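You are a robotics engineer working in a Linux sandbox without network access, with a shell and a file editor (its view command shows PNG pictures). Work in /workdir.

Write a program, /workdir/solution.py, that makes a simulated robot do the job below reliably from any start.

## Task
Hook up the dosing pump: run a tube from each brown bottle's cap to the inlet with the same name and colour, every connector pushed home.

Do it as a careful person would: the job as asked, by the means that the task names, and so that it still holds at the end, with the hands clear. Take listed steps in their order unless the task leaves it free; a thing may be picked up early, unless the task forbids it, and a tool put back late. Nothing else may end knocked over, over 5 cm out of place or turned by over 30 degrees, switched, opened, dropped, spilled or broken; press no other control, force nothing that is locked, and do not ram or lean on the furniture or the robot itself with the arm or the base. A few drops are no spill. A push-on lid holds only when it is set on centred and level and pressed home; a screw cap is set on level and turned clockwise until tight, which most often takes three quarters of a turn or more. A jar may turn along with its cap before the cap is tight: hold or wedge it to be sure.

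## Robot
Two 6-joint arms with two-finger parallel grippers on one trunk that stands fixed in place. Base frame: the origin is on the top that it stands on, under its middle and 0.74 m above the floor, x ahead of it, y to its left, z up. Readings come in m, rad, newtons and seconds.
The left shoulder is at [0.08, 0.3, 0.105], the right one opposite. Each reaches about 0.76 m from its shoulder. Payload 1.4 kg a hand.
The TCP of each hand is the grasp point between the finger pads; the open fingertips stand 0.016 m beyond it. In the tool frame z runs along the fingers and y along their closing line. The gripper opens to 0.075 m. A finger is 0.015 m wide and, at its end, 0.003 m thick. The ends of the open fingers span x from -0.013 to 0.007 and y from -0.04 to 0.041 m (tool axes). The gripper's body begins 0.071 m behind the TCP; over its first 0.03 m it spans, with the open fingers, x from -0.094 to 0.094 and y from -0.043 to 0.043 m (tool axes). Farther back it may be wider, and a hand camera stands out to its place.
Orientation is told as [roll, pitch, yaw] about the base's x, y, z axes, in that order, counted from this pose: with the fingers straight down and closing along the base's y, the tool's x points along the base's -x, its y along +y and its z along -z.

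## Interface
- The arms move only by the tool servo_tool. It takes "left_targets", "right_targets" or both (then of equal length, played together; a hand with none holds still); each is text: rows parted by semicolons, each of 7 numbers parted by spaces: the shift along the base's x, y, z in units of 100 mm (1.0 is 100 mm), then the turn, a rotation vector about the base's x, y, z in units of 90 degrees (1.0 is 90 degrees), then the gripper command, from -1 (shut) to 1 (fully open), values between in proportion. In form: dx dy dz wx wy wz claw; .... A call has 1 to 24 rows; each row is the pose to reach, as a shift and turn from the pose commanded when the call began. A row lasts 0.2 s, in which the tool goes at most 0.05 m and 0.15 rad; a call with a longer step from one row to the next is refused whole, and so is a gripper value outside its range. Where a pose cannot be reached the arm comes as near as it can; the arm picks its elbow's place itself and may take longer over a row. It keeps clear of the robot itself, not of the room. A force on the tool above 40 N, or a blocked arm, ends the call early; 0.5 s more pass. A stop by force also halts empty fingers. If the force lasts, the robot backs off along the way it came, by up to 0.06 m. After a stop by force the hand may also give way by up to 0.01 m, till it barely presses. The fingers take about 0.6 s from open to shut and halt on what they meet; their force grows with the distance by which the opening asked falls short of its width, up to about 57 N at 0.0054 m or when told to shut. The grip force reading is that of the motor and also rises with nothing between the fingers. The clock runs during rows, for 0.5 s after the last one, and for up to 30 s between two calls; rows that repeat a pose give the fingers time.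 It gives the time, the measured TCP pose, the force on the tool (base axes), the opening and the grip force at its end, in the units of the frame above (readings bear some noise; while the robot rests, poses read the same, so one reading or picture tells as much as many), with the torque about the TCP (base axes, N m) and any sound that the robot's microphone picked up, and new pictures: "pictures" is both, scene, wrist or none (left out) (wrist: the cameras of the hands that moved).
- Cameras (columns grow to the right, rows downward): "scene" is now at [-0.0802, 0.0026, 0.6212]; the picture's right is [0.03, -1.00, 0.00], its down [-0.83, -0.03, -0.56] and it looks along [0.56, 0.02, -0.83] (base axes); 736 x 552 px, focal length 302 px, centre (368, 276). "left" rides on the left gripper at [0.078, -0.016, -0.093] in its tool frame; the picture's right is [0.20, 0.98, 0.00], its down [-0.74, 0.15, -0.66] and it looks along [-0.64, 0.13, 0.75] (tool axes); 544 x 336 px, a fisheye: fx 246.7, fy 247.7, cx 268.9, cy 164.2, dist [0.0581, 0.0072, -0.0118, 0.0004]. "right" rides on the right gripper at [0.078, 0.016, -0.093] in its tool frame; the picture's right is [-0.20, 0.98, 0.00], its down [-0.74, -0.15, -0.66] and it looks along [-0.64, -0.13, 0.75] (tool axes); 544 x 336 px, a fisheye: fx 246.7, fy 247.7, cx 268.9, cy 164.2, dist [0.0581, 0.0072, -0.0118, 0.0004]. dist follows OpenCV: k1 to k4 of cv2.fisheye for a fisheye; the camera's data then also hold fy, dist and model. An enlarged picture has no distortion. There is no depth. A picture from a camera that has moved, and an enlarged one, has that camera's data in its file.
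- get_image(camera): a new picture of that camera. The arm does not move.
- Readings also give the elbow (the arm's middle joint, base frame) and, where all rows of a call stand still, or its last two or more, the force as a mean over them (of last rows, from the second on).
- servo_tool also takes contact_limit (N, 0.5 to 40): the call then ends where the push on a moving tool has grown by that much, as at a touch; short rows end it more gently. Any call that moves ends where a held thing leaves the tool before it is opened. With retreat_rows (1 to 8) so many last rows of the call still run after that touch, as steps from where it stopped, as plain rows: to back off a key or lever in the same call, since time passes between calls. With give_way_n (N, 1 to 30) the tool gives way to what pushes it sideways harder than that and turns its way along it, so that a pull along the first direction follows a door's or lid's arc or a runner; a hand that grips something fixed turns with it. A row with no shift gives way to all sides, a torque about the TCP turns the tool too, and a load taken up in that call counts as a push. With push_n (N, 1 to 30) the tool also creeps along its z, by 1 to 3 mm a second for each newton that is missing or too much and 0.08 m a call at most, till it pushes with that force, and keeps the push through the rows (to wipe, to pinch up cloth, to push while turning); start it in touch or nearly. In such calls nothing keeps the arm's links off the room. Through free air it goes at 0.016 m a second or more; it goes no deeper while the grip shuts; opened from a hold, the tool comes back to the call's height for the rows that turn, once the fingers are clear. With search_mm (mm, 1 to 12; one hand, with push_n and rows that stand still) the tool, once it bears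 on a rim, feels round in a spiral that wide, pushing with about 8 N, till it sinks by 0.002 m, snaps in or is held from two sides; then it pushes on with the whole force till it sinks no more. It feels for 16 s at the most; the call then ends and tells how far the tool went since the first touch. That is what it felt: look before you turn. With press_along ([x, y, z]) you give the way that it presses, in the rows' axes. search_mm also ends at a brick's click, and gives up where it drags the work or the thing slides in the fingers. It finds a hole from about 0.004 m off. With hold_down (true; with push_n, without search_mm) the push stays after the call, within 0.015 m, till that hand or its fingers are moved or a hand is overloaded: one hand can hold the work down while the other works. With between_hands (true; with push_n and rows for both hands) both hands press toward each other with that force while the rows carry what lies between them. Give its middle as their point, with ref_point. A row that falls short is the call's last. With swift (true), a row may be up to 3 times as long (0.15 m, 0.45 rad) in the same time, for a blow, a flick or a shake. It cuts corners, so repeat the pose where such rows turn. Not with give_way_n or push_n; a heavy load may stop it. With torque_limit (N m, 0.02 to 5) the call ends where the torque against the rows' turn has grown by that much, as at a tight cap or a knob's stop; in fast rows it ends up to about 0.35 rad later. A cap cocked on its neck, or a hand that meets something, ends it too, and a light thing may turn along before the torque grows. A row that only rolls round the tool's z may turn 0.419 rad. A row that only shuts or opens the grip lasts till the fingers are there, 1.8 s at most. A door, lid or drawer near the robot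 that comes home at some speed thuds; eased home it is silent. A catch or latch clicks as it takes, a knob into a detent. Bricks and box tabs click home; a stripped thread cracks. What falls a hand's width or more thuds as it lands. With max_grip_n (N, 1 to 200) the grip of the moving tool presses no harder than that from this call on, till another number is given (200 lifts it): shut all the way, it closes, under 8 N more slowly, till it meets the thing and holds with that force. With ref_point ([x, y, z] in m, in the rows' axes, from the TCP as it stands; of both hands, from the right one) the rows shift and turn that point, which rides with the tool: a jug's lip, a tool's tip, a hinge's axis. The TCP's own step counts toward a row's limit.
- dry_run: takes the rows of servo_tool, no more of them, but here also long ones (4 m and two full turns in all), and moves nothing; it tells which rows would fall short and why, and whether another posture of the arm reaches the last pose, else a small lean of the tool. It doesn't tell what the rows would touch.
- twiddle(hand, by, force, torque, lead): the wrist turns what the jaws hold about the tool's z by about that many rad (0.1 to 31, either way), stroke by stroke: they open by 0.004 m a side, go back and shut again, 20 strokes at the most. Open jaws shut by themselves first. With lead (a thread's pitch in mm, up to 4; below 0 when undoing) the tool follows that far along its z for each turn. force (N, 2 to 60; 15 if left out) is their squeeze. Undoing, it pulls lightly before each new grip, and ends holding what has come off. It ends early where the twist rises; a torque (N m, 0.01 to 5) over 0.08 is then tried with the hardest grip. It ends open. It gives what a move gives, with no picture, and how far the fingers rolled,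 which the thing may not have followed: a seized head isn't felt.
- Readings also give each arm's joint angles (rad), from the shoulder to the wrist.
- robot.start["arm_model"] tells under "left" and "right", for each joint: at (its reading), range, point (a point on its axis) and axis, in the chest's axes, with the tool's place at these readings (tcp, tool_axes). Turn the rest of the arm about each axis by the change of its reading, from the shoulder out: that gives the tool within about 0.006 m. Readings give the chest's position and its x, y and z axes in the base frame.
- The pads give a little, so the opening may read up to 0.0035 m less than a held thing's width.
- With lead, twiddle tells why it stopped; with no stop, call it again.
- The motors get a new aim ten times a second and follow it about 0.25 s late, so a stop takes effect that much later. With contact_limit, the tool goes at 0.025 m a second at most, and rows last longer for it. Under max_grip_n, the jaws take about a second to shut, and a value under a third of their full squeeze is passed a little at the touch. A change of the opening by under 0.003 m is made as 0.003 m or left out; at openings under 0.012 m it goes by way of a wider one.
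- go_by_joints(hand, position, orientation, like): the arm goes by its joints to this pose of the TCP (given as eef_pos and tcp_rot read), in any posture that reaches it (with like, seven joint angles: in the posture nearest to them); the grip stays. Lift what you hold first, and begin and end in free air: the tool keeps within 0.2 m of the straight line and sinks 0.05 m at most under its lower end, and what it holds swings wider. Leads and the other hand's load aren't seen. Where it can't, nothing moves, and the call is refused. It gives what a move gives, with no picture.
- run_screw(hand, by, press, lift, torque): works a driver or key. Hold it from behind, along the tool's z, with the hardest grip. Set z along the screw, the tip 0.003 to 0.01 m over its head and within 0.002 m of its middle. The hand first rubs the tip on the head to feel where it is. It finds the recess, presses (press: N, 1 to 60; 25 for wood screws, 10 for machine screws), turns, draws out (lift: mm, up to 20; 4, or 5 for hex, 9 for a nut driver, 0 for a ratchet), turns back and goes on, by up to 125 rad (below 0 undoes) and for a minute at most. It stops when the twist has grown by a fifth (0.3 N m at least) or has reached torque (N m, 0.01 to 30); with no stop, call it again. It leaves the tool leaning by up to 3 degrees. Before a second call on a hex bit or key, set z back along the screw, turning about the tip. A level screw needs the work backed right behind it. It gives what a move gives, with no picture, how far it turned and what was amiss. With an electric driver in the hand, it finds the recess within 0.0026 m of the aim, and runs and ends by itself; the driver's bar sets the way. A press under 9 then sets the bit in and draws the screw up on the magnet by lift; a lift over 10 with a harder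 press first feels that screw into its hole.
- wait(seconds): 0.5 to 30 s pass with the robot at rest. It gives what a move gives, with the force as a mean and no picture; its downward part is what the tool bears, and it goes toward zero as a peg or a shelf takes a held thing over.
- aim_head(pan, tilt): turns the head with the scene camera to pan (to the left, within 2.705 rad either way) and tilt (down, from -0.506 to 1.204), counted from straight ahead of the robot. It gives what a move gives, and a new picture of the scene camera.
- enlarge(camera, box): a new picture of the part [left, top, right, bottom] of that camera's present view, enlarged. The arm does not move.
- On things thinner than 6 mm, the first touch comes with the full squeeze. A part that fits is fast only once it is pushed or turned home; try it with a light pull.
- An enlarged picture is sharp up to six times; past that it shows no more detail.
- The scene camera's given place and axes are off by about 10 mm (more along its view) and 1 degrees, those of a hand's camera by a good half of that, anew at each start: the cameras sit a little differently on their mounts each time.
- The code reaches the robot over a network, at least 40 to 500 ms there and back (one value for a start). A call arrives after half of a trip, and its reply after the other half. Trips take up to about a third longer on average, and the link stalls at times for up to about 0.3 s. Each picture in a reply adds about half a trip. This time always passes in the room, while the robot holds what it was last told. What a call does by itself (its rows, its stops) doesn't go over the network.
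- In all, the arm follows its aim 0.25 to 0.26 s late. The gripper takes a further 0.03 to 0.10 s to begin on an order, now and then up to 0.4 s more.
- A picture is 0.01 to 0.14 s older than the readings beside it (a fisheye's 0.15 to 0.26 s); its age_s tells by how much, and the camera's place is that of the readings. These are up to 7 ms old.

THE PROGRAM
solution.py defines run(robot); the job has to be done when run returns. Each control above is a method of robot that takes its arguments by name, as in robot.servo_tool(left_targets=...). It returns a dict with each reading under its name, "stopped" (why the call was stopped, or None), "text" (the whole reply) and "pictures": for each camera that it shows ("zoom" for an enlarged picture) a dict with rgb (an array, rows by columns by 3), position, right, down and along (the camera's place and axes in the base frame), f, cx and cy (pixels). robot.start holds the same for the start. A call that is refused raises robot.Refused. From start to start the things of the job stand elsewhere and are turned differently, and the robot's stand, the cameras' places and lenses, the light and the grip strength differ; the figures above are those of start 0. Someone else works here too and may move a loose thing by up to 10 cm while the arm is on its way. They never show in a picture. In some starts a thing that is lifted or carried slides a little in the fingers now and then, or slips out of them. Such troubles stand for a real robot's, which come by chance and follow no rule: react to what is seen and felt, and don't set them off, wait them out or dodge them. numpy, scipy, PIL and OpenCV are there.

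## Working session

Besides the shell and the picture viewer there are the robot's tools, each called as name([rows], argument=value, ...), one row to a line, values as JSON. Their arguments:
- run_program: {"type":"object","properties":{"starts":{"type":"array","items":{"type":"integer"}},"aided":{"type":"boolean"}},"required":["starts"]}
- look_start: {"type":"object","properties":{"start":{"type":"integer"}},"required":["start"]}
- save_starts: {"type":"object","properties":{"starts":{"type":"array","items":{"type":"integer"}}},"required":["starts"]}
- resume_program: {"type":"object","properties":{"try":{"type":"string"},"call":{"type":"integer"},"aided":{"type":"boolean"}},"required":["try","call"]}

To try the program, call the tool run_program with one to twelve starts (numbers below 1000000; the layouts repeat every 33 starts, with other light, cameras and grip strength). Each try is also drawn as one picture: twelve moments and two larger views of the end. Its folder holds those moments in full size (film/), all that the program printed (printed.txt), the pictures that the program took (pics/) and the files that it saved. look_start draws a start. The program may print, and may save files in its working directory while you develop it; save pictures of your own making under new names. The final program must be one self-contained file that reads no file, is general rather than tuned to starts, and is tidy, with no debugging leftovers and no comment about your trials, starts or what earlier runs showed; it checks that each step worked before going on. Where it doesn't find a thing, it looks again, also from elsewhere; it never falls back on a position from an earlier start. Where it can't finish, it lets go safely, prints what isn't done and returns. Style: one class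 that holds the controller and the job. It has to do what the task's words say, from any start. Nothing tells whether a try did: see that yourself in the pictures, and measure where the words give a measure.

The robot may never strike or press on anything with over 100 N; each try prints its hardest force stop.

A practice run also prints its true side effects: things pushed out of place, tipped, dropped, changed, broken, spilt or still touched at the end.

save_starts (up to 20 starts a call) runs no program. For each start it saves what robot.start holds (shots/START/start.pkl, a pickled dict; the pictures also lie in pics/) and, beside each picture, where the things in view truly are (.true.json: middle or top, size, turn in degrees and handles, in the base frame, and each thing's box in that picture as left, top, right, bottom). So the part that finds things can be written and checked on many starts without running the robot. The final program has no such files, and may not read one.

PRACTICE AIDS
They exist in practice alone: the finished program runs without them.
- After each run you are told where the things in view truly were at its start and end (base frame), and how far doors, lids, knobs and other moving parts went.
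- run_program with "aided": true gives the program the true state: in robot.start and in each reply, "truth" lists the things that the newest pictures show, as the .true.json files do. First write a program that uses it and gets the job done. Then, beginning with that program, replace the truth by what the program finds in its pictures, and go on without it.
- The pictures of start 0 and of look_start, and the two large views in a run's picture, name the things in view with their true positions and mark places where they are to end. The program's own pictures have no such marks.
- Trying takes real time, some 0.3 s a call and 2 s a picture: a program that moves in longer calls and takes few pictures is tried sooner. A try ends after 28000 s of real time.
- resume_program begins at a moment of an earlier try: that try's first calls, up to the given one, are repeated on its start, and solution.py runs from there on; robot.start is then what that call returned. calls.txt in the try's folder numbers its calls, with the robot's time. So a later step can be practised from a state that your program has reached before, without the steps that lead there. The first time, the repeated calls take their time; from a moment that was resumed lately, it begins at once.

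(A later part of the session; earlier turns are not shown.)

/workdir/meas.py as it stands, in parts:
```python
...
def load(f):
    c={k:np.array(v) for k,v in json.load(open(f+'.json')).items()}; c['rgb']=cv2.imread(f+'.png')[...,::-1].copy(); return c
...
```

```bash
cd /workdir; ls; ls runs | tail -20; cat base.py
```

```text
base.py
e1.py
e2.py
e3.py
e4.py
e5.py
fake.py
feas.py
feas2.py
feas3.py
grid.py
kin.py
last.sh
meas.py
mont.py
ortho.py
pics
runs
shots
solution.py
start0
v
002_start1
004_start0
005_start0
006_start0
007_start0
008_start0
009_start0
010_start0
011_start0
012_start0
013_start0
014_start0
import numpy as np, json, time, cv2
from scipy.spatial.transform import Rotation as Rot
np.set_printoptions(precision=4,suppress=True,linewidth=170)
R0=np.diag([-1.,1,-1])
def rv(v): return Rot.from_rotvec(v).as_matrix()
def lg(R): return Rot.from_matrix(R).as_rotvec()
def unit(v): v=np.asarray(v,float); return v/np.linalg.norm(v)
def rpy2R(r): return Rot.from_euler('xyz',r).as_matrix()@R0
def rod(a,t):
    K=np.array([[0,-a[2],a[1]],[a[2],0,-a[0]],[-a[1],a[0],0]])
    return np.eye(3)+np.sin(t)*K+(1-np.cos(t))*K@K
MODEL={'left': {'at': [0.00716, 0.44646, 0.0, 1.27392, 1.43274, 1.56329, 0.0103], 'range': [[-2.58309, 3.01942], [-1.53589, 2.05949], [0.0, 0.0], [0.03491, 3.05433], [-1.53589, 1.53589], [0.03491, 3.10669], [-2.05949, 2.05949]], 'point': [[0.06, 0.3, -0.0409], [0.08, 0.2998, 0.0], [0.08, 0.2998, 0.0], [0.194, 0.299, 0.2382], [0.4452, 0.2972, 0.261], [0.4838, 0.2969, 0.1866], [0.4439, 0.297, 0.1517]], 'axis': [[0.0, 0.0, -1.0], [0.0072, 1.0, 0.0], [0.0, 0.0, 0.0], [0.0072, 1.0, 0.0], [0.0072, 1.0, 0.0], [0.9999, -0.0072, -0.0114], [0.0115, 0.0074, 0.9999]], 'slides': [False, False, False, False, False, False, False], 'tcp': [0.3984, 0.2959, 0.0212],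 'tool_axes': [[-0.9999, -0.003, 0.0115], [-0.0031, 1.0, -0.0074], [-0.0115, -0.0074, -0.9999]]}, 'right': {'at': [0.00803, 0.44296, 0.0, 1.31353, 1.40359, 1.56155, 0.00995], 'range': [[-2.58309, 3.01942], [-1.53589, 2.05949], [0.0, 0.0], [0.03491, 3.05433], [-1.53589, 1.53589], [0.03491, 3.10669], [-2.05949, 2.05949]], 'point': [[0.06, -0.3, -0.0409], [0.08, -0.2998, 0.0], [0.08, -0.2998, 0.0], [0.1931, -0.2989, 0.2386], [0.445, -0.2969, 0.2523], [0.4831, -0.2966, 0.1776], [0.443, -0.2966, 0.143]], 'axis': [[0.0, 0.0, 1.0], [-0.0081, 1.0, 0.0], [0.0, 0.0, 0.0], [-0.0081, 1.0, 0.0], [-0.0081, 1.0, 0.0], [-0.9998, -0.0081, 0.0184], [-0.0185, 0.0092, -0.9998]], 'slides': [False, False, False, False, False, False, False], 'tcp': [0.3966, -0.2953, 0.0129], 'tool_axes': [[-0.9998, 0.0018, 0.0185], [0.002, 1.0, 0.0091], [-0.0185, 0.0092, -0.9998]]}}
class Arm:
    def __init__(s,m,chest):
        k=[i for i,a in enumerate(m['axis']) if np.linalg.norm(a)>0.5]
        s.k=k
        s.at=np.array(m['at'])[k]; s.rng=np.array(m['range'])[k]
        s.pt=np.array(m['point'])[k]+chest; s.ax=np.array(m['axis'])[k]; s.ax/=np.linalg.norm(s.ax,axis=1)[:,None]
        s.tcp=np.array(m['tcp'])+chest; s.R=Rot.from_matrix(np.array(m['tool_axes']).T).as_matrix()
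    def fk(s,q):
        R=np.eye(3); t=np.zeros(3); P=[];A=[]
        for i in range(6):
            p=R@s.pt[i]+t; a=R@s.ax[i]; P.append(p);A.append(a)
            Ri=rod(a,q[i]-s.at[i]); R=Ri@R; t=Ri@(t-p)+p
        return R@s.tcp+t,R@s.R,np.array(P),np.array(A)
    def ik(s,p,R,q0,n=60):
        q=q0.copy()
        for _ in range(n):
            pp,RR,P,A=s.fk(q)
            e=np.r_[p-pp,0.2*lg(R@RR.T)]
            if np.linalg.norm(e)<1e-4: break
            J=np.vstack([np.cross(A,pp-P).T,0.2*A.T])
            dq=np.linalg.solve(J.T@J+1e-4*np.eye(6),J.T@e)
            dq*=min(1,0.4/np.abs(dq).max())
            q=np.clip(q+dq,s.rng[:,0],s.rng[:,1])
        return q,np.linalg.norm(e)
    def margin(s,q): return min((q-s.rng[:,0]).min(),(s.rng[:,1]-q).min())
def ray(c,u,v):
    return np.array(c['along'])+np.array(c['right'])*(u-c['cx'])/c['f']+np.array(c['down'])*(v-c['cy'])/c['f']
def proj(c,p):
    d=np.asarray(p)-c['position']; x,y,z=d@c['right'],d@c['down'],d@c['along']
    if c.get('model')=='fisheye':
        r=np.hypot(x,y); t=np.arctan2(r,z); k=c['dist']; td=t*(1+k[0]*t**2+k[1]*t**4+k[2]*t**6+k[3]*t**8)
        return np.array([c['cx']+c['f']*td*x/r,c['cy']+c['fy']*td*y/r])
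    return np.array([c['cx']+c['f']*x/z,c['cy']+c['f']*y/z])
class B:
    def __init__(s,robot):
        s.r=robot; s.last=robot.start
        m=robot.start.get('arm_model',MODEL)
        s.arm={h:Arm(m[h],np.array([0,0,0.1049])) for h in ('left','right')}
        s.cmd={h:s.pose(h) for h in s.arm}
        s.claw={h:(1.0 if s.last[h+'_width']>0.07 else -1.0 if s.last[h+'_finger_force']>5 else s.last[h+'_width']/0.0375-1) for h in s.arm}
        s.pics=dict(robot.start.get('pictures',{})); s.aim=dict(s.cmd); s.truth=robot.start.get('truth')
    def pose(s,h): return np.array(s.last[h+'_eef_pos']),rpy2R(s.last[h+'_tcp_rot'])
    def q(s,h): return np.array(s.last[h+'_joint angles'])[s.arm[h].k]
    def take(s,r):
        if 'left_eef_pos' in r: s.last=r
        s.pics.update(r.get('pictures',{}))
        if 'truth' in r: s.truth=r['truth']
        return r
    def send(s,paths,**kw):
        n=max(len(p) for p in paths.values()); r=None
        pic=kw.pop('pictures',None)
        for i in range(0,n,24):
            a={}
            for h,path in paths.items():
                path=(path+[path[-1]]*n)[:n][i:i+24]
                p0,Ra=s.cmd[h]
                if np.linalg.norm(path[0][0]-p0)>0.049 or np.linalg.norm(lg(path[0][1]@Ra.T))>0.149: p0,Ra=s.aim[h]
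                a[h+'_targets']=';'.join(' '.join('%.5f'%x for x in np.r_[(p-p0)*10,lg(R@Ra.T)/(np.pi/2),g]) for p,R,g in path)
                s.cmd[h]=path[-1][:2]; s.claw[h]=path[-1][2]
            if pic and i+24>=n: a['pictures']=pic
            r=s.take(s.r.servo_tool(**a,**kw))
            s.aim=dict(s.cmd)
            for h in s.cmd: s.cmd[h]=s.pose(h)
            if r['stopped']:
                print('STOPPED',r['stopped'][:90])
                break
        return r
    def line(s,h,p,R=None,g=None,step=0.04,start=None):
        p0,Ra=start or s.cmd[h]; R=Ra if R is None else R; g=s.claw[h] if g is None else g
        p=np.array(p,float); w=lg(R@Ra.T); n=max(1,int(np.ceil(max(np.linalg.norm(p-p0)/step,np.linalg.norm(w)/0.14))))
        return [(p0+(p-p0)*t,rv(w*t)@Ra,g) for t in np.arange(1,n+1)/n]
    def go(s,h,p,R=None,g=None,step=0.04,hold=0,**kw):
        L=s.line(h,p,R,g,step)
        return s.send({h:L+[L[-1]]*hold},**kw)
    def zoom(s,cam,p,half):
        c=s.pics[cam]
        if cam!='scene':
            c=s.cam(cam)
        u,v=proj(c,p); H,W=c['rgb'].shape[:2]
        hv=half*0.75 if cam=='scene' else half
        u=np.clip(u,half,W-half); v=np.clip(v,hv,H-hv)
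        return s.take(s.r.enlarge(camera=cam,box=[int(u-half),int(v-hv),int(u+half),int(v+hv)]))['pictures']['zoom']
    def cam(s,h):
        p,R=s.pose(h); sg=-1 if h=='left' else 1
        c=dict(s.pics[h]); c['position']=p+R@[0.078,0.016*sg,-0.093]
        c['right']=R@[-0.2*sg,0.98,0]; c['down']=R@[-0.74,-0.15*sg,-0.66]; c['along']=R@[-0.64,-0.13*sg,0.75]
        return c
    def show(s,h,tag=''):
        p,R=s.pose(h); pc,Rc=s.aim[h]; L=s.last
        print(tag,h,'t',L['time'],'p',p,'err mm',((p-pc)*1e3).round(1),'deg',np.degrees(lg(R@Rc.T)).round(1),'F',L[h+'_wrist_force'],'w',L[h+'_width'],L[h+'_finger_force'],'q',s.q(h).round(2),[ (k,v) for k,v in L.items() if 'sound' in k or 'search' in k or 'hear' in k])
UP=np.array([0,0,1.])
def frame(a,up,theta):
    z=np.cos(theta)*a-np.sin(theta)*up
    x=np.sin(theta)*a+np.cos(theta)*up
    return np.c_[x,np.cross(z,x),z]
def azv(d): return np.array([np.cos(np.radians(d)),np.sin(np.radians(d)),0])
def solve(b,h,p,R):
    A=b.arm[h]; best=None
    sg=-1 if h=='left' else 1
    w=p-R[:,2]*0.13-R[:,0]*0.044-A.pt[0]
    az=np.arctan2(w[1],w[0])
    for q6 in (-1.5,0,1.5):
      for q4 in (1.0,0):
        q,e=A.ik(p,R,np.array([sg*az,0.3,1.5,q4,1.57,q6]),80)
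        if e<5e-4 and (best is None or A.margin(q)>A.margin(best)): best=q
    return best
def jpath(b,h,goals,g=None):
    q0,_=b.arm[h].ik(*b.cmd[h],b.q(h)); out=[]; g=b.claw[h] if g is None else g
    for p,R in goals:
        q=solve(b,h,np.array(p),R); assert q is not None,(h,p)
        n=2
        while True:
            P=[b.arm[h].fk(q0+(q-q0)*t)[:2] for t in np.arange(n+1)/n]
            if all(np.linalg.norm(a[0]-c[0])<0.04 and np.linalg.norm(lg(a[1]@c[1].T))<0.14 for a,c in zip(P,P[1:])): break
            n+=1
        out+=[x+(g,) for x in P[1:]]; q0=q
    return out
def conns(b):
    return [(np.array(t['centre']),t['yaw'],t['tilt']) for t in b.truth if t['name']=='tube connector']
class AK:
    """closed-form kinematics; angles: base yaw, shoulder, elbow, wrist pitch, wrist swing (to the left), roll"""
    def __init__(s,h):
        s.base=np.array([0.06,0.3 if h=='left' else -0.3,0]); s.sh=np.array([0.02,0.1049]); s.L1=0.2641; s.L2=np.hypot(.245,.06); s.k=np.arctan2(.06,.245); s.L3=0.074; s.t=np.array([0.044,0,0.1663])
        s.lo=np.array([-3.019 if h=='left' else -2.583,-1.536,0.035,-1.536,-1.536,-2.059]); s.hi=np.array([2.583 if h=='left' else 3.019,2.059,3.054,1.536,1.536,2.059])
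    def ik(s,p,R):
        W=p-R@s.t-s.base; az=np.arctan2(W[...,1],W[...,0]); r=np.hypot(W[...,0],W[...,1])
        c,n=np.cos(az),np.sin(az); z=R[...,2]; x=R[...,0]
        zr=z[...,0]*c+z[...,1]*n; zl=-z[...,0]*n+z[...,1]*c
        ph=np.arctan2(-z[...,2],zr)
        v=-np.stack([np.sin(ph)*c,np.sin(ph)*n,np.cos(ph)],-1)
        roll=np.arctan2((x*np.cross(z,v)).sum(-1),(x*v).sum(-1))
        a=r-s.L3*np.cos(ph)-s.sh[0]; bb=W[...,2]+s.L3*np.sin(ph)-s.sh[1]; d=np.hypot(a,bb)
        with np.errstate(invalid='ignore'):
            q2=np.arctan2(a,bb)-np.arccos((s.L1**2+d*d-s.L2**2)/(2*s.L1*d))
            q3=np.pi-np.arccos((s.L1**2+s.L2**2-d*d)/(2*s.L1*s.L2))+s.k
        q4=(ph-q2-q3+np.pi/2+np.pi)%(2*np.pi)-np.pi
        return np.stack([az,q2,q3,q4,np.arcsin(np.clip(zl,-1,1)),roll],-1)
    def margin(s,q): return np.nan_to_num(np.minimum(q-s.lo,s.hi-q).min(-1),nan=-9)
    def fk(s,q):
        az,q2,q3,q4,q5,q6=np.moveaxis(q,-1,0); o=np.zeros_like(az)
        er=np.stack([np.cos(az),np.sin(az),o],-1); n=np.stack([-np.sin(az),np.cos(az),o],-1)
        dirn=lambda a:np.cos(a)[...,None]*er-np.sin(a)[...,None]*UP
        S=s.base+er*s.sh[0]+UP*s.sh[1]; E=S+s.L1*dirn(q2-np.pi/2); J=E+s.L2*dirn(q2+q3-np.pi/2-s.k)
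        ph=q2+q3-np.pi/2+q4; u=dirn(ph); W=J+s.L3*u; v=dirn(ph+np.pi/2)
        z=np.cos(q5)[...,None]*u+np.sin(q5)[...,None]*n
        x=np.cos(q6)[...,None]*v+np.sin(q6)[...,None]*np.cross(z,v)
        R=np.stack([x,np.cross(z,x),z],-1)
        return W+R@s.t,R,(S,E,J,W,v)
K={h:AK(h) for h in ('left','right')}
def jpath(b,h,goals,g=None):
    q0=K[h].ik(*b.cmd[h]); out=[]; g=b.claw[h] if g is None else g
    for p,R in goals:
        q=K[h].ik(np.array(p),R); assert K[h].margin(q)>0,(h,p,q)
        n=2
        while True:
            P,Rs,_=K[h].fk(q0+(q-q0)*(np.arange(n+1)/n)[:,None])
            if np.linalg.norm(np.diff(P,axis=0),axis=1).max()<0.04 and Rot.from_matrix(Rs[1:]@Rs[:-1].transpose(0,2,1)).magnitude().max()<0.14: break
            n+=1
        out+=[(a,c,g) for a,c in zip(P[1:],Rs[1:])]; q0=q
    return out
TH=np.radians(59); APEX=np.array([-0.005,0,0.016])
def near(b,p):
    c=min(conns(b),key=lambda c:np.linalg.norm(c[0]-p)); return c
def tip(b,h): p,R=b.pose(h); return p+R@APEX
def extra(r): return [l for l in r['text'].split('\n') if not l.startswith(('left_','right_','chest','head','time','left joints','right joints'))]
def hand_balls(h,w=0.012):
    sg=-1 if h=='left' else 1; B=[]
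    for s in (-1,1):
        y=w/2
        B+=[(0.004,s*(y+0.003),0.0,0.004),(0.002,s*(y+0.005),-0.015,0.006),(0.0,s*(y+0.008),-0.032,0.008),(-0.002,s*(y+0.013),-0.05,0.011),
            (-0.016,s*(y+0.003),0.0,0.004),(-0.03,s*(y+0.005),-0.016,0.006),(-0.046,s*(y+0.008),-0.035,0.008),(-0.066,s*(y+0.011),-0.052,0.010),(-0.084,s*(y+0.013),-0.06,0.011)]
        B+=[(x,s*0.031,-0.076,0.013) for x in (-0.082,-0.056,-0.03,-0.003)]
    B+=[(-0.044,0,z,0.031) for z in (-0.10,-0.13,-0.16)]+[(-0.082,0,-0.097,0.014)]
    B+=[(0.086,sg*0.018,-0.103,0.019)]+[(x,sg*0.018*(x+0.044)/0.13,-0.112,0.009) for x in (0.0,0.02,0.04,0.06)]
    return np.array(B)
def balls(h,q,w=0.012):
    p,R,(S,E,J,W,v)=K[h].fk(q); H=hand_balls(h,w)
    P=[p[...,None,:]+H[:,:3]@np.swapaxes(R,-1,-2)]; r=[H[:,3]]
    for a,c,n,rad in ((S,E,6,0.045),(E,J,6,0.042),(J,W+v*0.035,3,0.036),(W-v*0.04,W-v*0.075,2,0.035)):
        t=np.linspace(0,1,n)[:,None]; P.append(a[...,None,:]*(1-t)+c[...,None,:]*t); r.append(np.full(n,rad))
    return np.concatenate(P,-2),np.concatenate(r)
def box_d(P,lo,hi):
    d=np.maximum(np.array(lo)-P,P-np.array(hi)); return np.linalg.norm(np.maximum(d,0),axis=-1)+np.minimum(d.max(-1),0)
def cyl_d(P,x,y,r,top):
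    a=np.hypot(P[...,0]-x,P[...,1]-y)-r; c=P[...,2]-top
    return np.hypot(np.maximum(a,0),np.maximum(c,0))+np.minimum(np.maximum(a,c),0)
def room_d(P,X=0.175):
    D=[box_d(P,(X-0.05,-0.06,-1),(X+0.05,0.157,0.079)),box_d(P,(X,-0.05,-1),(X+0.068,0.147,0.062)),box_d(P,(X-0.043,0.168,-1),(X+0.043,0.342,0.03)),box_d(P,(X-0.043,-0.242,-1),(X+0.043,-0.068,0.03))]
    for y in (0.295,0.215,-0.115,-0.195): D+=[cyl_d(P,X,y,0.032,0.07),cyl_d(P,X,y,0.02,0.104)]
    D+=[cyl_d(P,X+0.125,-0.383,0.024,0.092),cyl_d(P,X+0.125,-0.467,0.024,0.092),cyl_d(P,X-0.037,-0.385,0.012,0.176),cyl_d(P,X+0.01,-0.385,0.03,0.04)]
    return np.min(D,0)

def tpick(b,T,back=0.007):
    W=0.034/0.0375-1
    G={}
    for h,(c,a) in T.items():
        R=frame(a,UP,TH); p=c*[1,1,0]-a*back-R@APEX; G[h]=(p,R)
    b.send({h:jpath(b,h,[(G[h][0]+UP*0.08,frame(T[h][1],UP,1.5)),(G[h][0]+UP*0.025,G[h][1])],W) for h in T},pictures='wrist')
    for h in T:
        b.zoom(h,b.pose(h)[0]+b.pose(h)[1]@[0.0,0,0.008],50)
        r=b.go(h,G[h][0]-UP*0.006,G[h][1],step=0.01,contact_limit=4); b.show(h,'down')
        b.go(h,b.cmd[h][0],g=-1,hold=4)
        b.zoom(h,b.pose(h)[0]+b.pose(h)[1]@[0.0,0,0.008],50)
    b.send({h:b.line(h,b.cmd[h][0]+UP*0.08+T[h][1]*-0.02,frame(T[h][1],UP,1.5),step=0.02) for h in T})
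def talign(b,h,S,zs=(0.045,0.030,0.022,0.022),pics=True):
    b.take(b.r.get_image(camera='scene'))
    for dz in zs:
        c,yaw,tilt=near(b,tip(b,h))
        b.go(h,b.cmd[h][0]+S+UP*dz-c,pictures='both' if pics else 'scene')
        c,yaw,tilt=near(b,tip(b,h)); print(' off mm',(c-S)*1e3,yaw,tilt)
        if pics: b.zoom(h,b.pose(h)[0]+b.pose(h)[1]@[0.0,0,0.008]-UP*(dz/2-0.005),50+dz*500)
def jac(h,q,pt=None):
    p,R,(S,E,J,W,v)=K[h].fk(q); n=np.array([-np.sin(q[0]),np.cos(q[0]),0]); pt=p if pt is None else pt
    A=np.array([UP,n,n,n,-v,R[:,2]]); P=np.array([K[h].base,S,E,J,W,W])
    return np.vstack([np.cross(A,pt-P).T,A.T])
def wrench(b,h): return np.r_[b.last[h+'_wrist_force'],b.last[h+'_wrist_torque']]
def myq(b,h):
    q=b.q(h).copy(); q[4]-=np.pi/2
    return q*([-1,1,1,1,1,-1] if h=='left' else [1,1,1,1,-1,1])
def rows(p0,R0_,L): return ';'.join(' '.join('%.5f'%x for x in np.r_[(p-p0)*10,lg(R@R0_.T)/(np.pi/2),g]) for p,R,g in L)
```

```bash
cd /workdir; cat e4.py; echo -------; cat e5.py; echo ------; cat last.sh; cat grid.py; cat fake.py; cat runs/013_start0/calls.txt | cut -c1-200
```

```text
def run(robot):
    b=B(robot); X=0.175; th=np.radians(58)
    S={'marine cap':(X,0.295,0.104),'violet cap':(X,0.215,0.104),'marine in':(X,0.124,0.079),'citrus in':(X,0.074,0.079),'violet in':(X,0.024,0.079),'amber in':(X,-0.026,0.079),'amber cap':(X,-0.115,0.104),'citrus cap':(X,-0.195,0.104)}
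    out=open('dry.txt','w')
    for h in K:
      o='right' if h=='left' else 'left'; sg=1 if o=='left' else -1
      b.send({h:jpath(b,h,[([0.33,-sg*0.12,0.16],frame(-UP,azv(-sg*110),th))]),o:jpath(b,o,[([0.3,sg*0.55,0.15],rv([0,0,sg*0.8])@rv([0,-0.4,0])@R0)])})
      for n,p in S.items():
        for az in range(-180,180,10):
            R=frame(-UP,azv(az),th); p1=np.array(p)+UP*0.012-R@APEX
            q=K[h].ik(p1,R)
            if K[h].margin(q)<0.08: continue
            P,r=balls(h,q); far=np.linalg.norm(P-p,axis=-1)>0.04
            if (room_d(P,X)-r)[far].min()<0.005: continue
            q0=K[h].ik(*b.cmd[h]); Ps,Rs,_=K[h].fk(q0+(q-q0)*np.linspace(0,1,7)[1:,None]); p0,Ra=b.cmd[h]
            rows=';'.join(' '.join('%.4f'%x for x in np.r_[(a-p0)*10,lg(c@Ra.T)/(np.pi/2),1]) for a,c in zip(Ps,Rs))
            try: t=robot.dry_run(**{h+'_targets':rows})['text']
            except robot.Refused as e: t='REF '+str(e)
            print(h,n,az,t,file=out)
-------
def run(robot):
    b=B(robot); out=[]
    rng=np.random.default_rng(0)
    for h,pt,az in (('left',[0.34,0.20,0.0],None),('right',[0.36,-0.05,0.0],-110)):
        R=frame(azv(90),UP,1.4) if az is None else frame(-UP,azv(az),np.radians(25))
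        pt=np.array(pt)-R@APEX
        b.send({h:jpath(b,h,[(pt+UP*0.06,R),(pt+UP*0.025,R)],-1)})
        qc=K[h].ik(*b.pose(h))
        def to(qn):
            nonlocal qc
            p0,Ra,_=K[h].fk(qc); L=[K[h].fk(qc+(qn-qc)*t)[:2]+(-1,) for t in (1/3,2/3,1,1,1)]
            r=b.take(robot.servo_tool(**{h+'_targets':rows(p0,Ra,L)})); qc=qn
            out.append(dict(h=h,qc=list(qc),q=list(myq(b,h)),w=list(wrench(b,h)),st=r['stopped'],pose=list(b.pose(h)[0])))
        for i in range(6): to(K[h].ik(pt+UP*(0.02-0.008*i),R))
        q1=qc.copy()
        for j in range(6):
            for s in (1,-1):
                d=np.zeros(6); d[j]=s*(0.015 if j<3 else 0.07); to(q1+d)
        to(K[h].ik(pt+UP*0.04,R)); b.cmd[h]=b.pose(h)
    json.dump(out,open('id.json','w'))
------
#!/bin/bash
cd /workdir; R=$(ls -d runs/* | tail -1); echo $R; ls $R/pics/*.png | xargs -n1 basename | sed 's/.png//' | tr '\n' ' '
import sys, cv2, numpy as np
# usage: grid.py out cols height files...
out,cols,h=sys.argv[1],int(sys.argv[2]),int(sys.argv[3])
ims=[]
for f in sys.argv[4:]:
    im=cv2.imread(f); s=h/im.shape[0]
    im=cv2.resize(im,None,fx=s,fy=s,interpolation=cv2.INTER_AREA if s<1 else cv2.INTER_CUBIC)[:h]
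    cv2.putText(im,f.split('/')[-1][:-4],(3,14),0,0.5,(0,0,255),1); ims.append(im)
rows=[np.hstack(ims[i:i+cols]) for i in range(0,len(ims),cols)]
w=max(r.shape[1] for r in rows)
cv2.imwrite(out,np.vstack([np.pad(r,((0,0),(0,w-r.shape[1]),(0,0))) for r in rows]))
# offline stand-in: follows the rows exactly, to catch unreachable waypoints before a run
import pickle, runpy, numpy as np, json, sys
from scipy.spatial.transform import Rotation as Rot
class Fake:
    class Refused(Exception): pass
    def __init__(s):
        s.start=pickle.load(open('/workdir/shots/0/start.pkl','rb')); s.start['truth']=json.load(open('/workdir/shots/0/pics/000_scene.true.json'))['things']; s.s=dict(s.start)
    def servo_tool(s,**k):
        s.s=dict(s.s)
        for h in ('left','right'):
            if h+'_targets' in k:
                r=np.array(k[h+'_targets'].split(';')[-1].split(),float)
                s.s[h+'_eef_pos']=list(np.array(s.s[h+'_eef_pos'])+r[:3]/10)
                s.s[h+'_tcp_rot']=list((Rot.from_rotvec(r[3:6]*np.pi/2)*Rot.from_euler('xyz',s.s[h+'_tcp_rot'])).as_euler('xyz'))
        return s.s
    def enlarge(s,**k): return dict(s.s,pictures={'zoom':s.start['pictures']['scene']})
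    def __getattr__(s,n): return lambda **k: s.s
import os; os.chdir('/tmp')
runpy.run_path('/workdir/solution.py')['run'](Fake()); print('fake ok')
1 3.8 s servo_tool
2 4.1 s enlarge
3 6.5 s servo_tool
4 8.3 s servo_tool
5 8.4 s enlarge
6 8.6 s enlarge
7 10.8 s servo_tool
8 12.6 s servo_tool
9 12.7 s enlarge
10 14.4 s servo_tool
11 19.2 s servo_tool
12 19.5 s get_image
13 20.6 s servo_tool
14 20.9 s enlarge
15 21.8 s servo_tool
16 22.0 s enlarge
17 22.9 s servo_tool
18 23.1 s enlarge
19 24.1 s servo_tool
20 24.3 s enlarge
21 24.5 s enlarge
22 25.4 s servo_tool
23 25.6 s enlarge
24 26.7 s servo_tool
25 26.9 s enlarge
26 27.8 s servo_tool
27 28.0 s enlarge
28 28.9 s servo_tool
29 29.1 s enlarge
30 32.0 s servo_tool
31 32.2 s enlarge
32 32.4 s enlarge
```

View /workdir/start0/pics/000_scene.png

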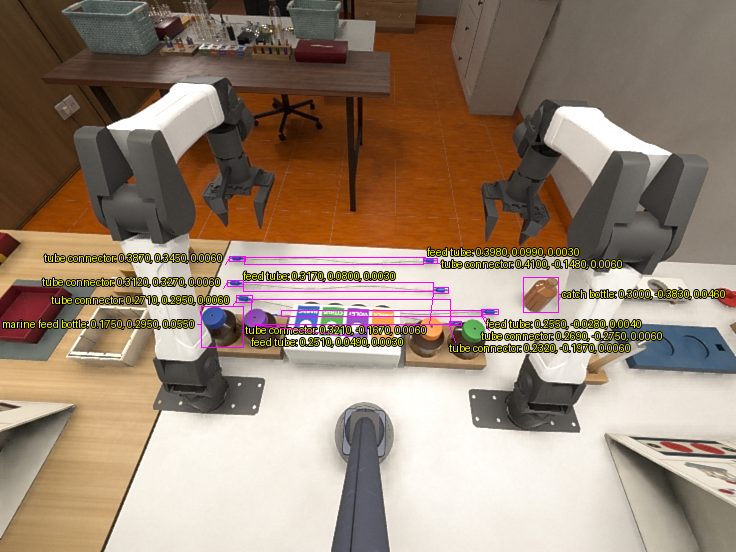

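```bash
cd /workdir; cat runs/013_start0/printed.txt | cut -c1-260; ls runs/013_start0/pics/*.png; cat e3.py; python3 -c "
import json
d=json.load(open('shots/0/pics/000_scene.true.json'))
for t in d['things']: print(t)
print([k for k in d])"
```

```text
STOPPED stopped in row 4 (left hand): the force on the tool changed by as much as was asked; the c
down left t 6.5 p [0.3884 0.3346 0.015 ] err mm [0.8 0.5 4.7] deg [ 0.4 -0.3 -0.3] F [-0.4, 0.1, 0.6] w 0.0342 0.3 q [ 0.26  0.49  1.87  0.96  2.09 -1.21] []
STOPPED stopped in row 4 (right hand): the force on the tool changed by as much as was asked; the 
down right t 10.8 p [ 0.4109 -0.1362  0.024 ] err mm [ 1.5  0.9 13.7] deg [ 0.5 -0.1  0.4] F [-0.3, 1.0, 0.3] w 0.0342 0.1 q [ 0.7   0.89  1.15  1.44  1.99 -0.86] []
 left t 19.2 p [0.1618 0.132  0.1454] err mm [0.1 1.1 2.4] deg [0.3 0.3 1.2] F [0.8, -0.2, -0.2] w 0.0104 57.1 q [ 1.63 -0.78  2.42  0.98  2.5   0.95] []
 off mm [ 2.5  3.  42. ] -90.0 5
 off mm [ 0.5 -3.  37. ] -90.0 5
 off mm [ 0.5  1.  20. ] -90.0 5
 off mm [-0.5  1.  20. ] -90.0 5
push left t 25.4 p [0.1467 0.1124 0.1122] err mm [-0.7 -0.8  4.3] deg [-0.1  0.1  0.1] F [0.1, -0.4, 0.4] w 0.0104 57.2 q [ 1.73 -0.66  2.51  0.88  2.54  1.08] []
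[] (array([0.175, 0.124, 0.097]), -90.0, 5)
push left t 26.7 p [0.1477 0.1114 0.1094] err mm [ 1.  -1.   3.2] deg [-0.6 -0.4 -0.1] F [-2.9, 1.9, 4.2] w 0.0104 56.8 q [ 1.73 -0.66  2.53  0.85  2.55  1.08] []
[] (array([0.176, 0.123, 0.094]), -90.0, 5)
push left t 27.8 p [0.1474 0.1113 0.1082] err mm [-0.3 -0.1  4.8] deg [ 0.2 -0.3  0. ] F [-5.4, 2.0, 8.3] w 0.0104 56.6 q [ 1.73 -0.66  2.53  0.85  2.56  1.08] []
[] (array([0.176, 0.123, 0.094]), -90.0, 5)
push left t 28.9 p [0.1487 0.1113 0.1069] err mm [1.3 0.  4.7] deg [-0.1 -0.4 -0.1] F [-9.0, 5.6, 11.6] w 0.0104 56.9 q [ 1.73 -0.66  2.54  0.83  2.56  1.07] []
[] (array([0.177, 0.123, 0.094]), -91.0, 5)
press left t 32.0 p [0.1632 0.1013 0.0955] err mm [ 14.5 -10.  -11.4] deg [-5.2 -7.   2.9] F [-6.7, 8.1, 19.4] w 0.0104 57.6 q [ 1.74 -0.63  2.67  0.59  2.7   1.04] []
[]
[0.189 0.119 0.09 ] -95.0 44
runs/013_start0/pics/000_left.png
runs/013_start0/pics/000_right.png
runs/013_start0/pics/000_scene.png
runs/013_start0/pics/001_left.png
runs/013_start0/pics/001_right.png
runs/013_start0/pics/002_zoom.png
runs/013_start0/pics/006_zoom.png
runs/013_start0/pics/007_zoom.png
runs/013_start0/pics/011_zoom.png
runs/013_start0/pics/013_left.png
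runs/013_start0/pics/013_right.png
runs/013_start0/pics/013_scene.png
runs/013_start0/pics/014_scene.png
runs/013_start0/pics/015_left.png
runs/013_start0/pics/015_scene.png
runs/013_start0/pics/016_zoom.png
runs/013_start0/pics/017_left.png
runs/013_start0/pics/017_scene.png
runs/013_start0/pics/018_zoom.png
runs/013_start0/pics/019_left.png
runs/013_start0/pics/019_scene.png
runs/013_start0/pics/020_zoom.png
runs/013_start0/pics/021_left.png
runs/013_start0/pics/021_scene.png
runs/013_start0/pics/022_zoom.png
runs/013_start0/pics/023_zoom.png
runs/013_start0/pics/024_scene.png
runs/013_start0/pics/025_zoom.png
runs/013_start0/pics/026_scene.png
runs/013_start0/pics/027_zoom.png
runs/013_start0/pics/028_scene.png
runs/013_start0/pics/029_zoom.png
runs/013_start0/pics/030_scene.png
runs/013_start0/pics/031_zoom.png
runs/013_start0/pics/032_left.png
runs/013_start0/pics/032_scene.png
runs/013_start0/pics/033_zoom.png
runs/013_start0/pics/034_zoom.png
def run(robot):
    b=B(robot)
    T={'left':(np.array([0.387,0.345,0.006]),azv(93)),'right':(np.array([0.410,-0.148,0.006]),azv(-87))}
    tpick(b,T)
    h='left'; S=np.array([0.1765,0.124,0.079]); R=frame(-UP,azv(155),TH)
    goal={'left':[([0.29,0.15,0.16],frame(-UP,azv(100),TH)),([0.22,0.11,0.16],frame(-UP,azv(125),TH)),(S+UP*0.06-R@APEX,R)],'right':[([0.34,-0.08,0.16],frame(-UP,azv(-90),TH)),([0.32,-0.05,0.16],frame(-UP,azv(-80),TH))]}
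    b.send({h:jpath(b,h,goal[h]) for h in T},pictures='both'); b.show(h)
    talign(b,h,S)
    b.zoom('scene',S,61)
    p0=b.pose(h)[0]
    for i in range(4):
        r=b.go(h,b.cmd[h][0]-UP*0.006,pictures='scene'); b.show(h,'push'); print(extra(r),near(b,tip(b,h)))
        b.zoom(h,b.pose(h)[0]+b.pose(h)[1]@[0.0,0,0.008],50)
    r=b.go(h,b.cmd[h][0],hold=10,push_n=25,press_along=[0,0,-1],pictures='both'); b.show(h,'press'); print(extra(r))
    c,yaw,tilt=near(b,tip(b,h)); print(c,yaw,tilt)
    b.zoom(h,b.pose(h)[0]+b.pose(h)[1]@[0.0,0,0.008],50)
    b.zoom('scene',S,100)
{'name': 'feed tube', 'centre': [0.398, 0.099, 0.003], 'corners': [[0.388, 0.328, 0.006], [0.41, -0.131, 0.006], [0.41, -0.131, 0.006], [0.388, 0.328, 0.006]], 'top_z': 0.006, 'box': [244, 257, 423, 264]}
{'name': 'tube connector', 'centre': [0.41, -0.148, 0.006], 'size': [0.012, 0.012, 0.036], 'yaw': 3.0, 'tilt': 90, 'foot_top_z': [-0.002, 0.014], 'box': [423, 258, 437, 263]}
{'name': 'tube connector', 'centre': [0.387, 0.345, 0.006], 'size': [0.012, 0.012, 0.036], 'yaw': -177.0, 'tilt': 90, 'foot_top_z': [-0.002, 0.014], 'box': [229, 256, 245, 261]}
{'name': 'feed tube', 'centre': [0.255, -0.028, 0.004], 'corners': [[0.23, 0.2, 0.006], [0.268, -0.258, 0.006], [0.268, -0.258, 0.006], [0.23, 0.2, 0.006]], 'top_z': 0.006, 'box': [281, 310, 482, 316]}
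{'name': 'tube connector', 'centre': [0.269, -0.275, 0.006], 'size': [0.012, 0.012, 0.036], 'yaw': 2.0, 'tilt': 90, 'foot_top_z': [-0.002, 0.014], 'box': [481, 309, 498, 314]}
{'name': 'tube connector', 'centre': [0.227, 0.217, 0.006], 'size': [0.012, 0.012, 0.036], 'yaw': -170.0, 'tilt': 88, 'foot_top_z': [-0.003, 0.015]}
{'name': 'feed tube', 'centre': [0.317, 0.08, 0.003], 'corners': [[0.313, 0.31, 0.006], [0.321, -0.15, 0.006], [0.321, -0.15, 0.006], [0.313, 0.31, 0.006]], 'top_z': 0.006, 'box': [243, 282, 433, 291]}
{'name': 'tube connector', 'centre': [0.321, -0.167, 0.006], 'size': [0.012, 0.012, 0.036], 'yaw': 1.0, 'tilt': 90, 'foot_top_z': [-0.002, 0.014], 'box': [433, 287, 448, 293]}
{'name': 'tube connector', 'centre': [0.312, 0.327, 0.006], 'size': [0.012, 0.012, 0.036], 'yaw': -179.0, 'tilt': 90, 'foot_top_z': [-0.002, 0.014], 'box': [227, 280, 243, 286]}
{'name': 'feed tube', 'centre': [0.251, 0.049, 0.003], 'corners': [[0.234, -0.18, 0.006], [0.234, -0.18, 0.006], [0.27, 0.278, 0.006], [0.27, 0.278, 0.006]], 'top_z': 0.006, 'box': [251, 299, 450, 324]}
{'name': 'tube connector', 'centre': [0.232, -0.197, 0.006], 'size': [0.012, 0.012, 0.036], 'yaw': -5.0, 'tilt': 90, 'foot_top_z': [-0.002, 0.014], 'box': [449, 321, 461, 325]}
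{'name': 'tube connector', 'centre': [0.271, 0.295, 0.006], 'size': [0.012, 0.012, 0.036], 'yaw': 176.0, 'tilt': 90, 'foot_top_z': [-0.002, 0.014], 'box': [236, 295, 252, 302]}
{'name': 'catch bottle', 'centre': [0.3, -0.383, 0.046], 'size': [0.048, 0.048, 0.092], 'yaw': 90.0, 'tilt': 0, 'foot_top_z': [0.0, 0.092], 'box': [523, 277, 558, 312]}
{'name': 'catch bottle', 'centre': [0.3, -0.467, 0.046], 'size': [0.048, 0.048, 0.092], 'yaw': 90.0, 'tilt': 0, 'foot_top_z': [0.0, 0.092]}
{'name': 'marine feed bottle', 'centre': [0.175, 0.295, 0.055], 'size': [0.064, 0.064, 0.098], 'yaw': 90.0, 'tilt': 0, 'foot_top_z': [0.006, 0.104], 'box': [201, 306, 243, 347]}
{'name': 'black divider', 'centre': [0.395, 0.525, 0.03], 'size': [0.102, 0.002, 0.036], 'yaw': 90.0, 'tilt': 0, 'foot_top_z': [0.012, 0.048]}
['time_s', 'things']
```

```bash
cd /workdir; P=runs/013_start0/pics; python3 grid.py v/a.png 3 480 $P/007_zoom.png $P/016_zoom.png $P/022_zoom.png $P/027_zoom.png $P/031_zoom.png $P/033_zoom.png;  python3 grid.py v/b.png 2 480 $P/021_scene.png $P/021_left.png $P/023_zoom.png $P/013_scene.png
```

```text
(no output)
```

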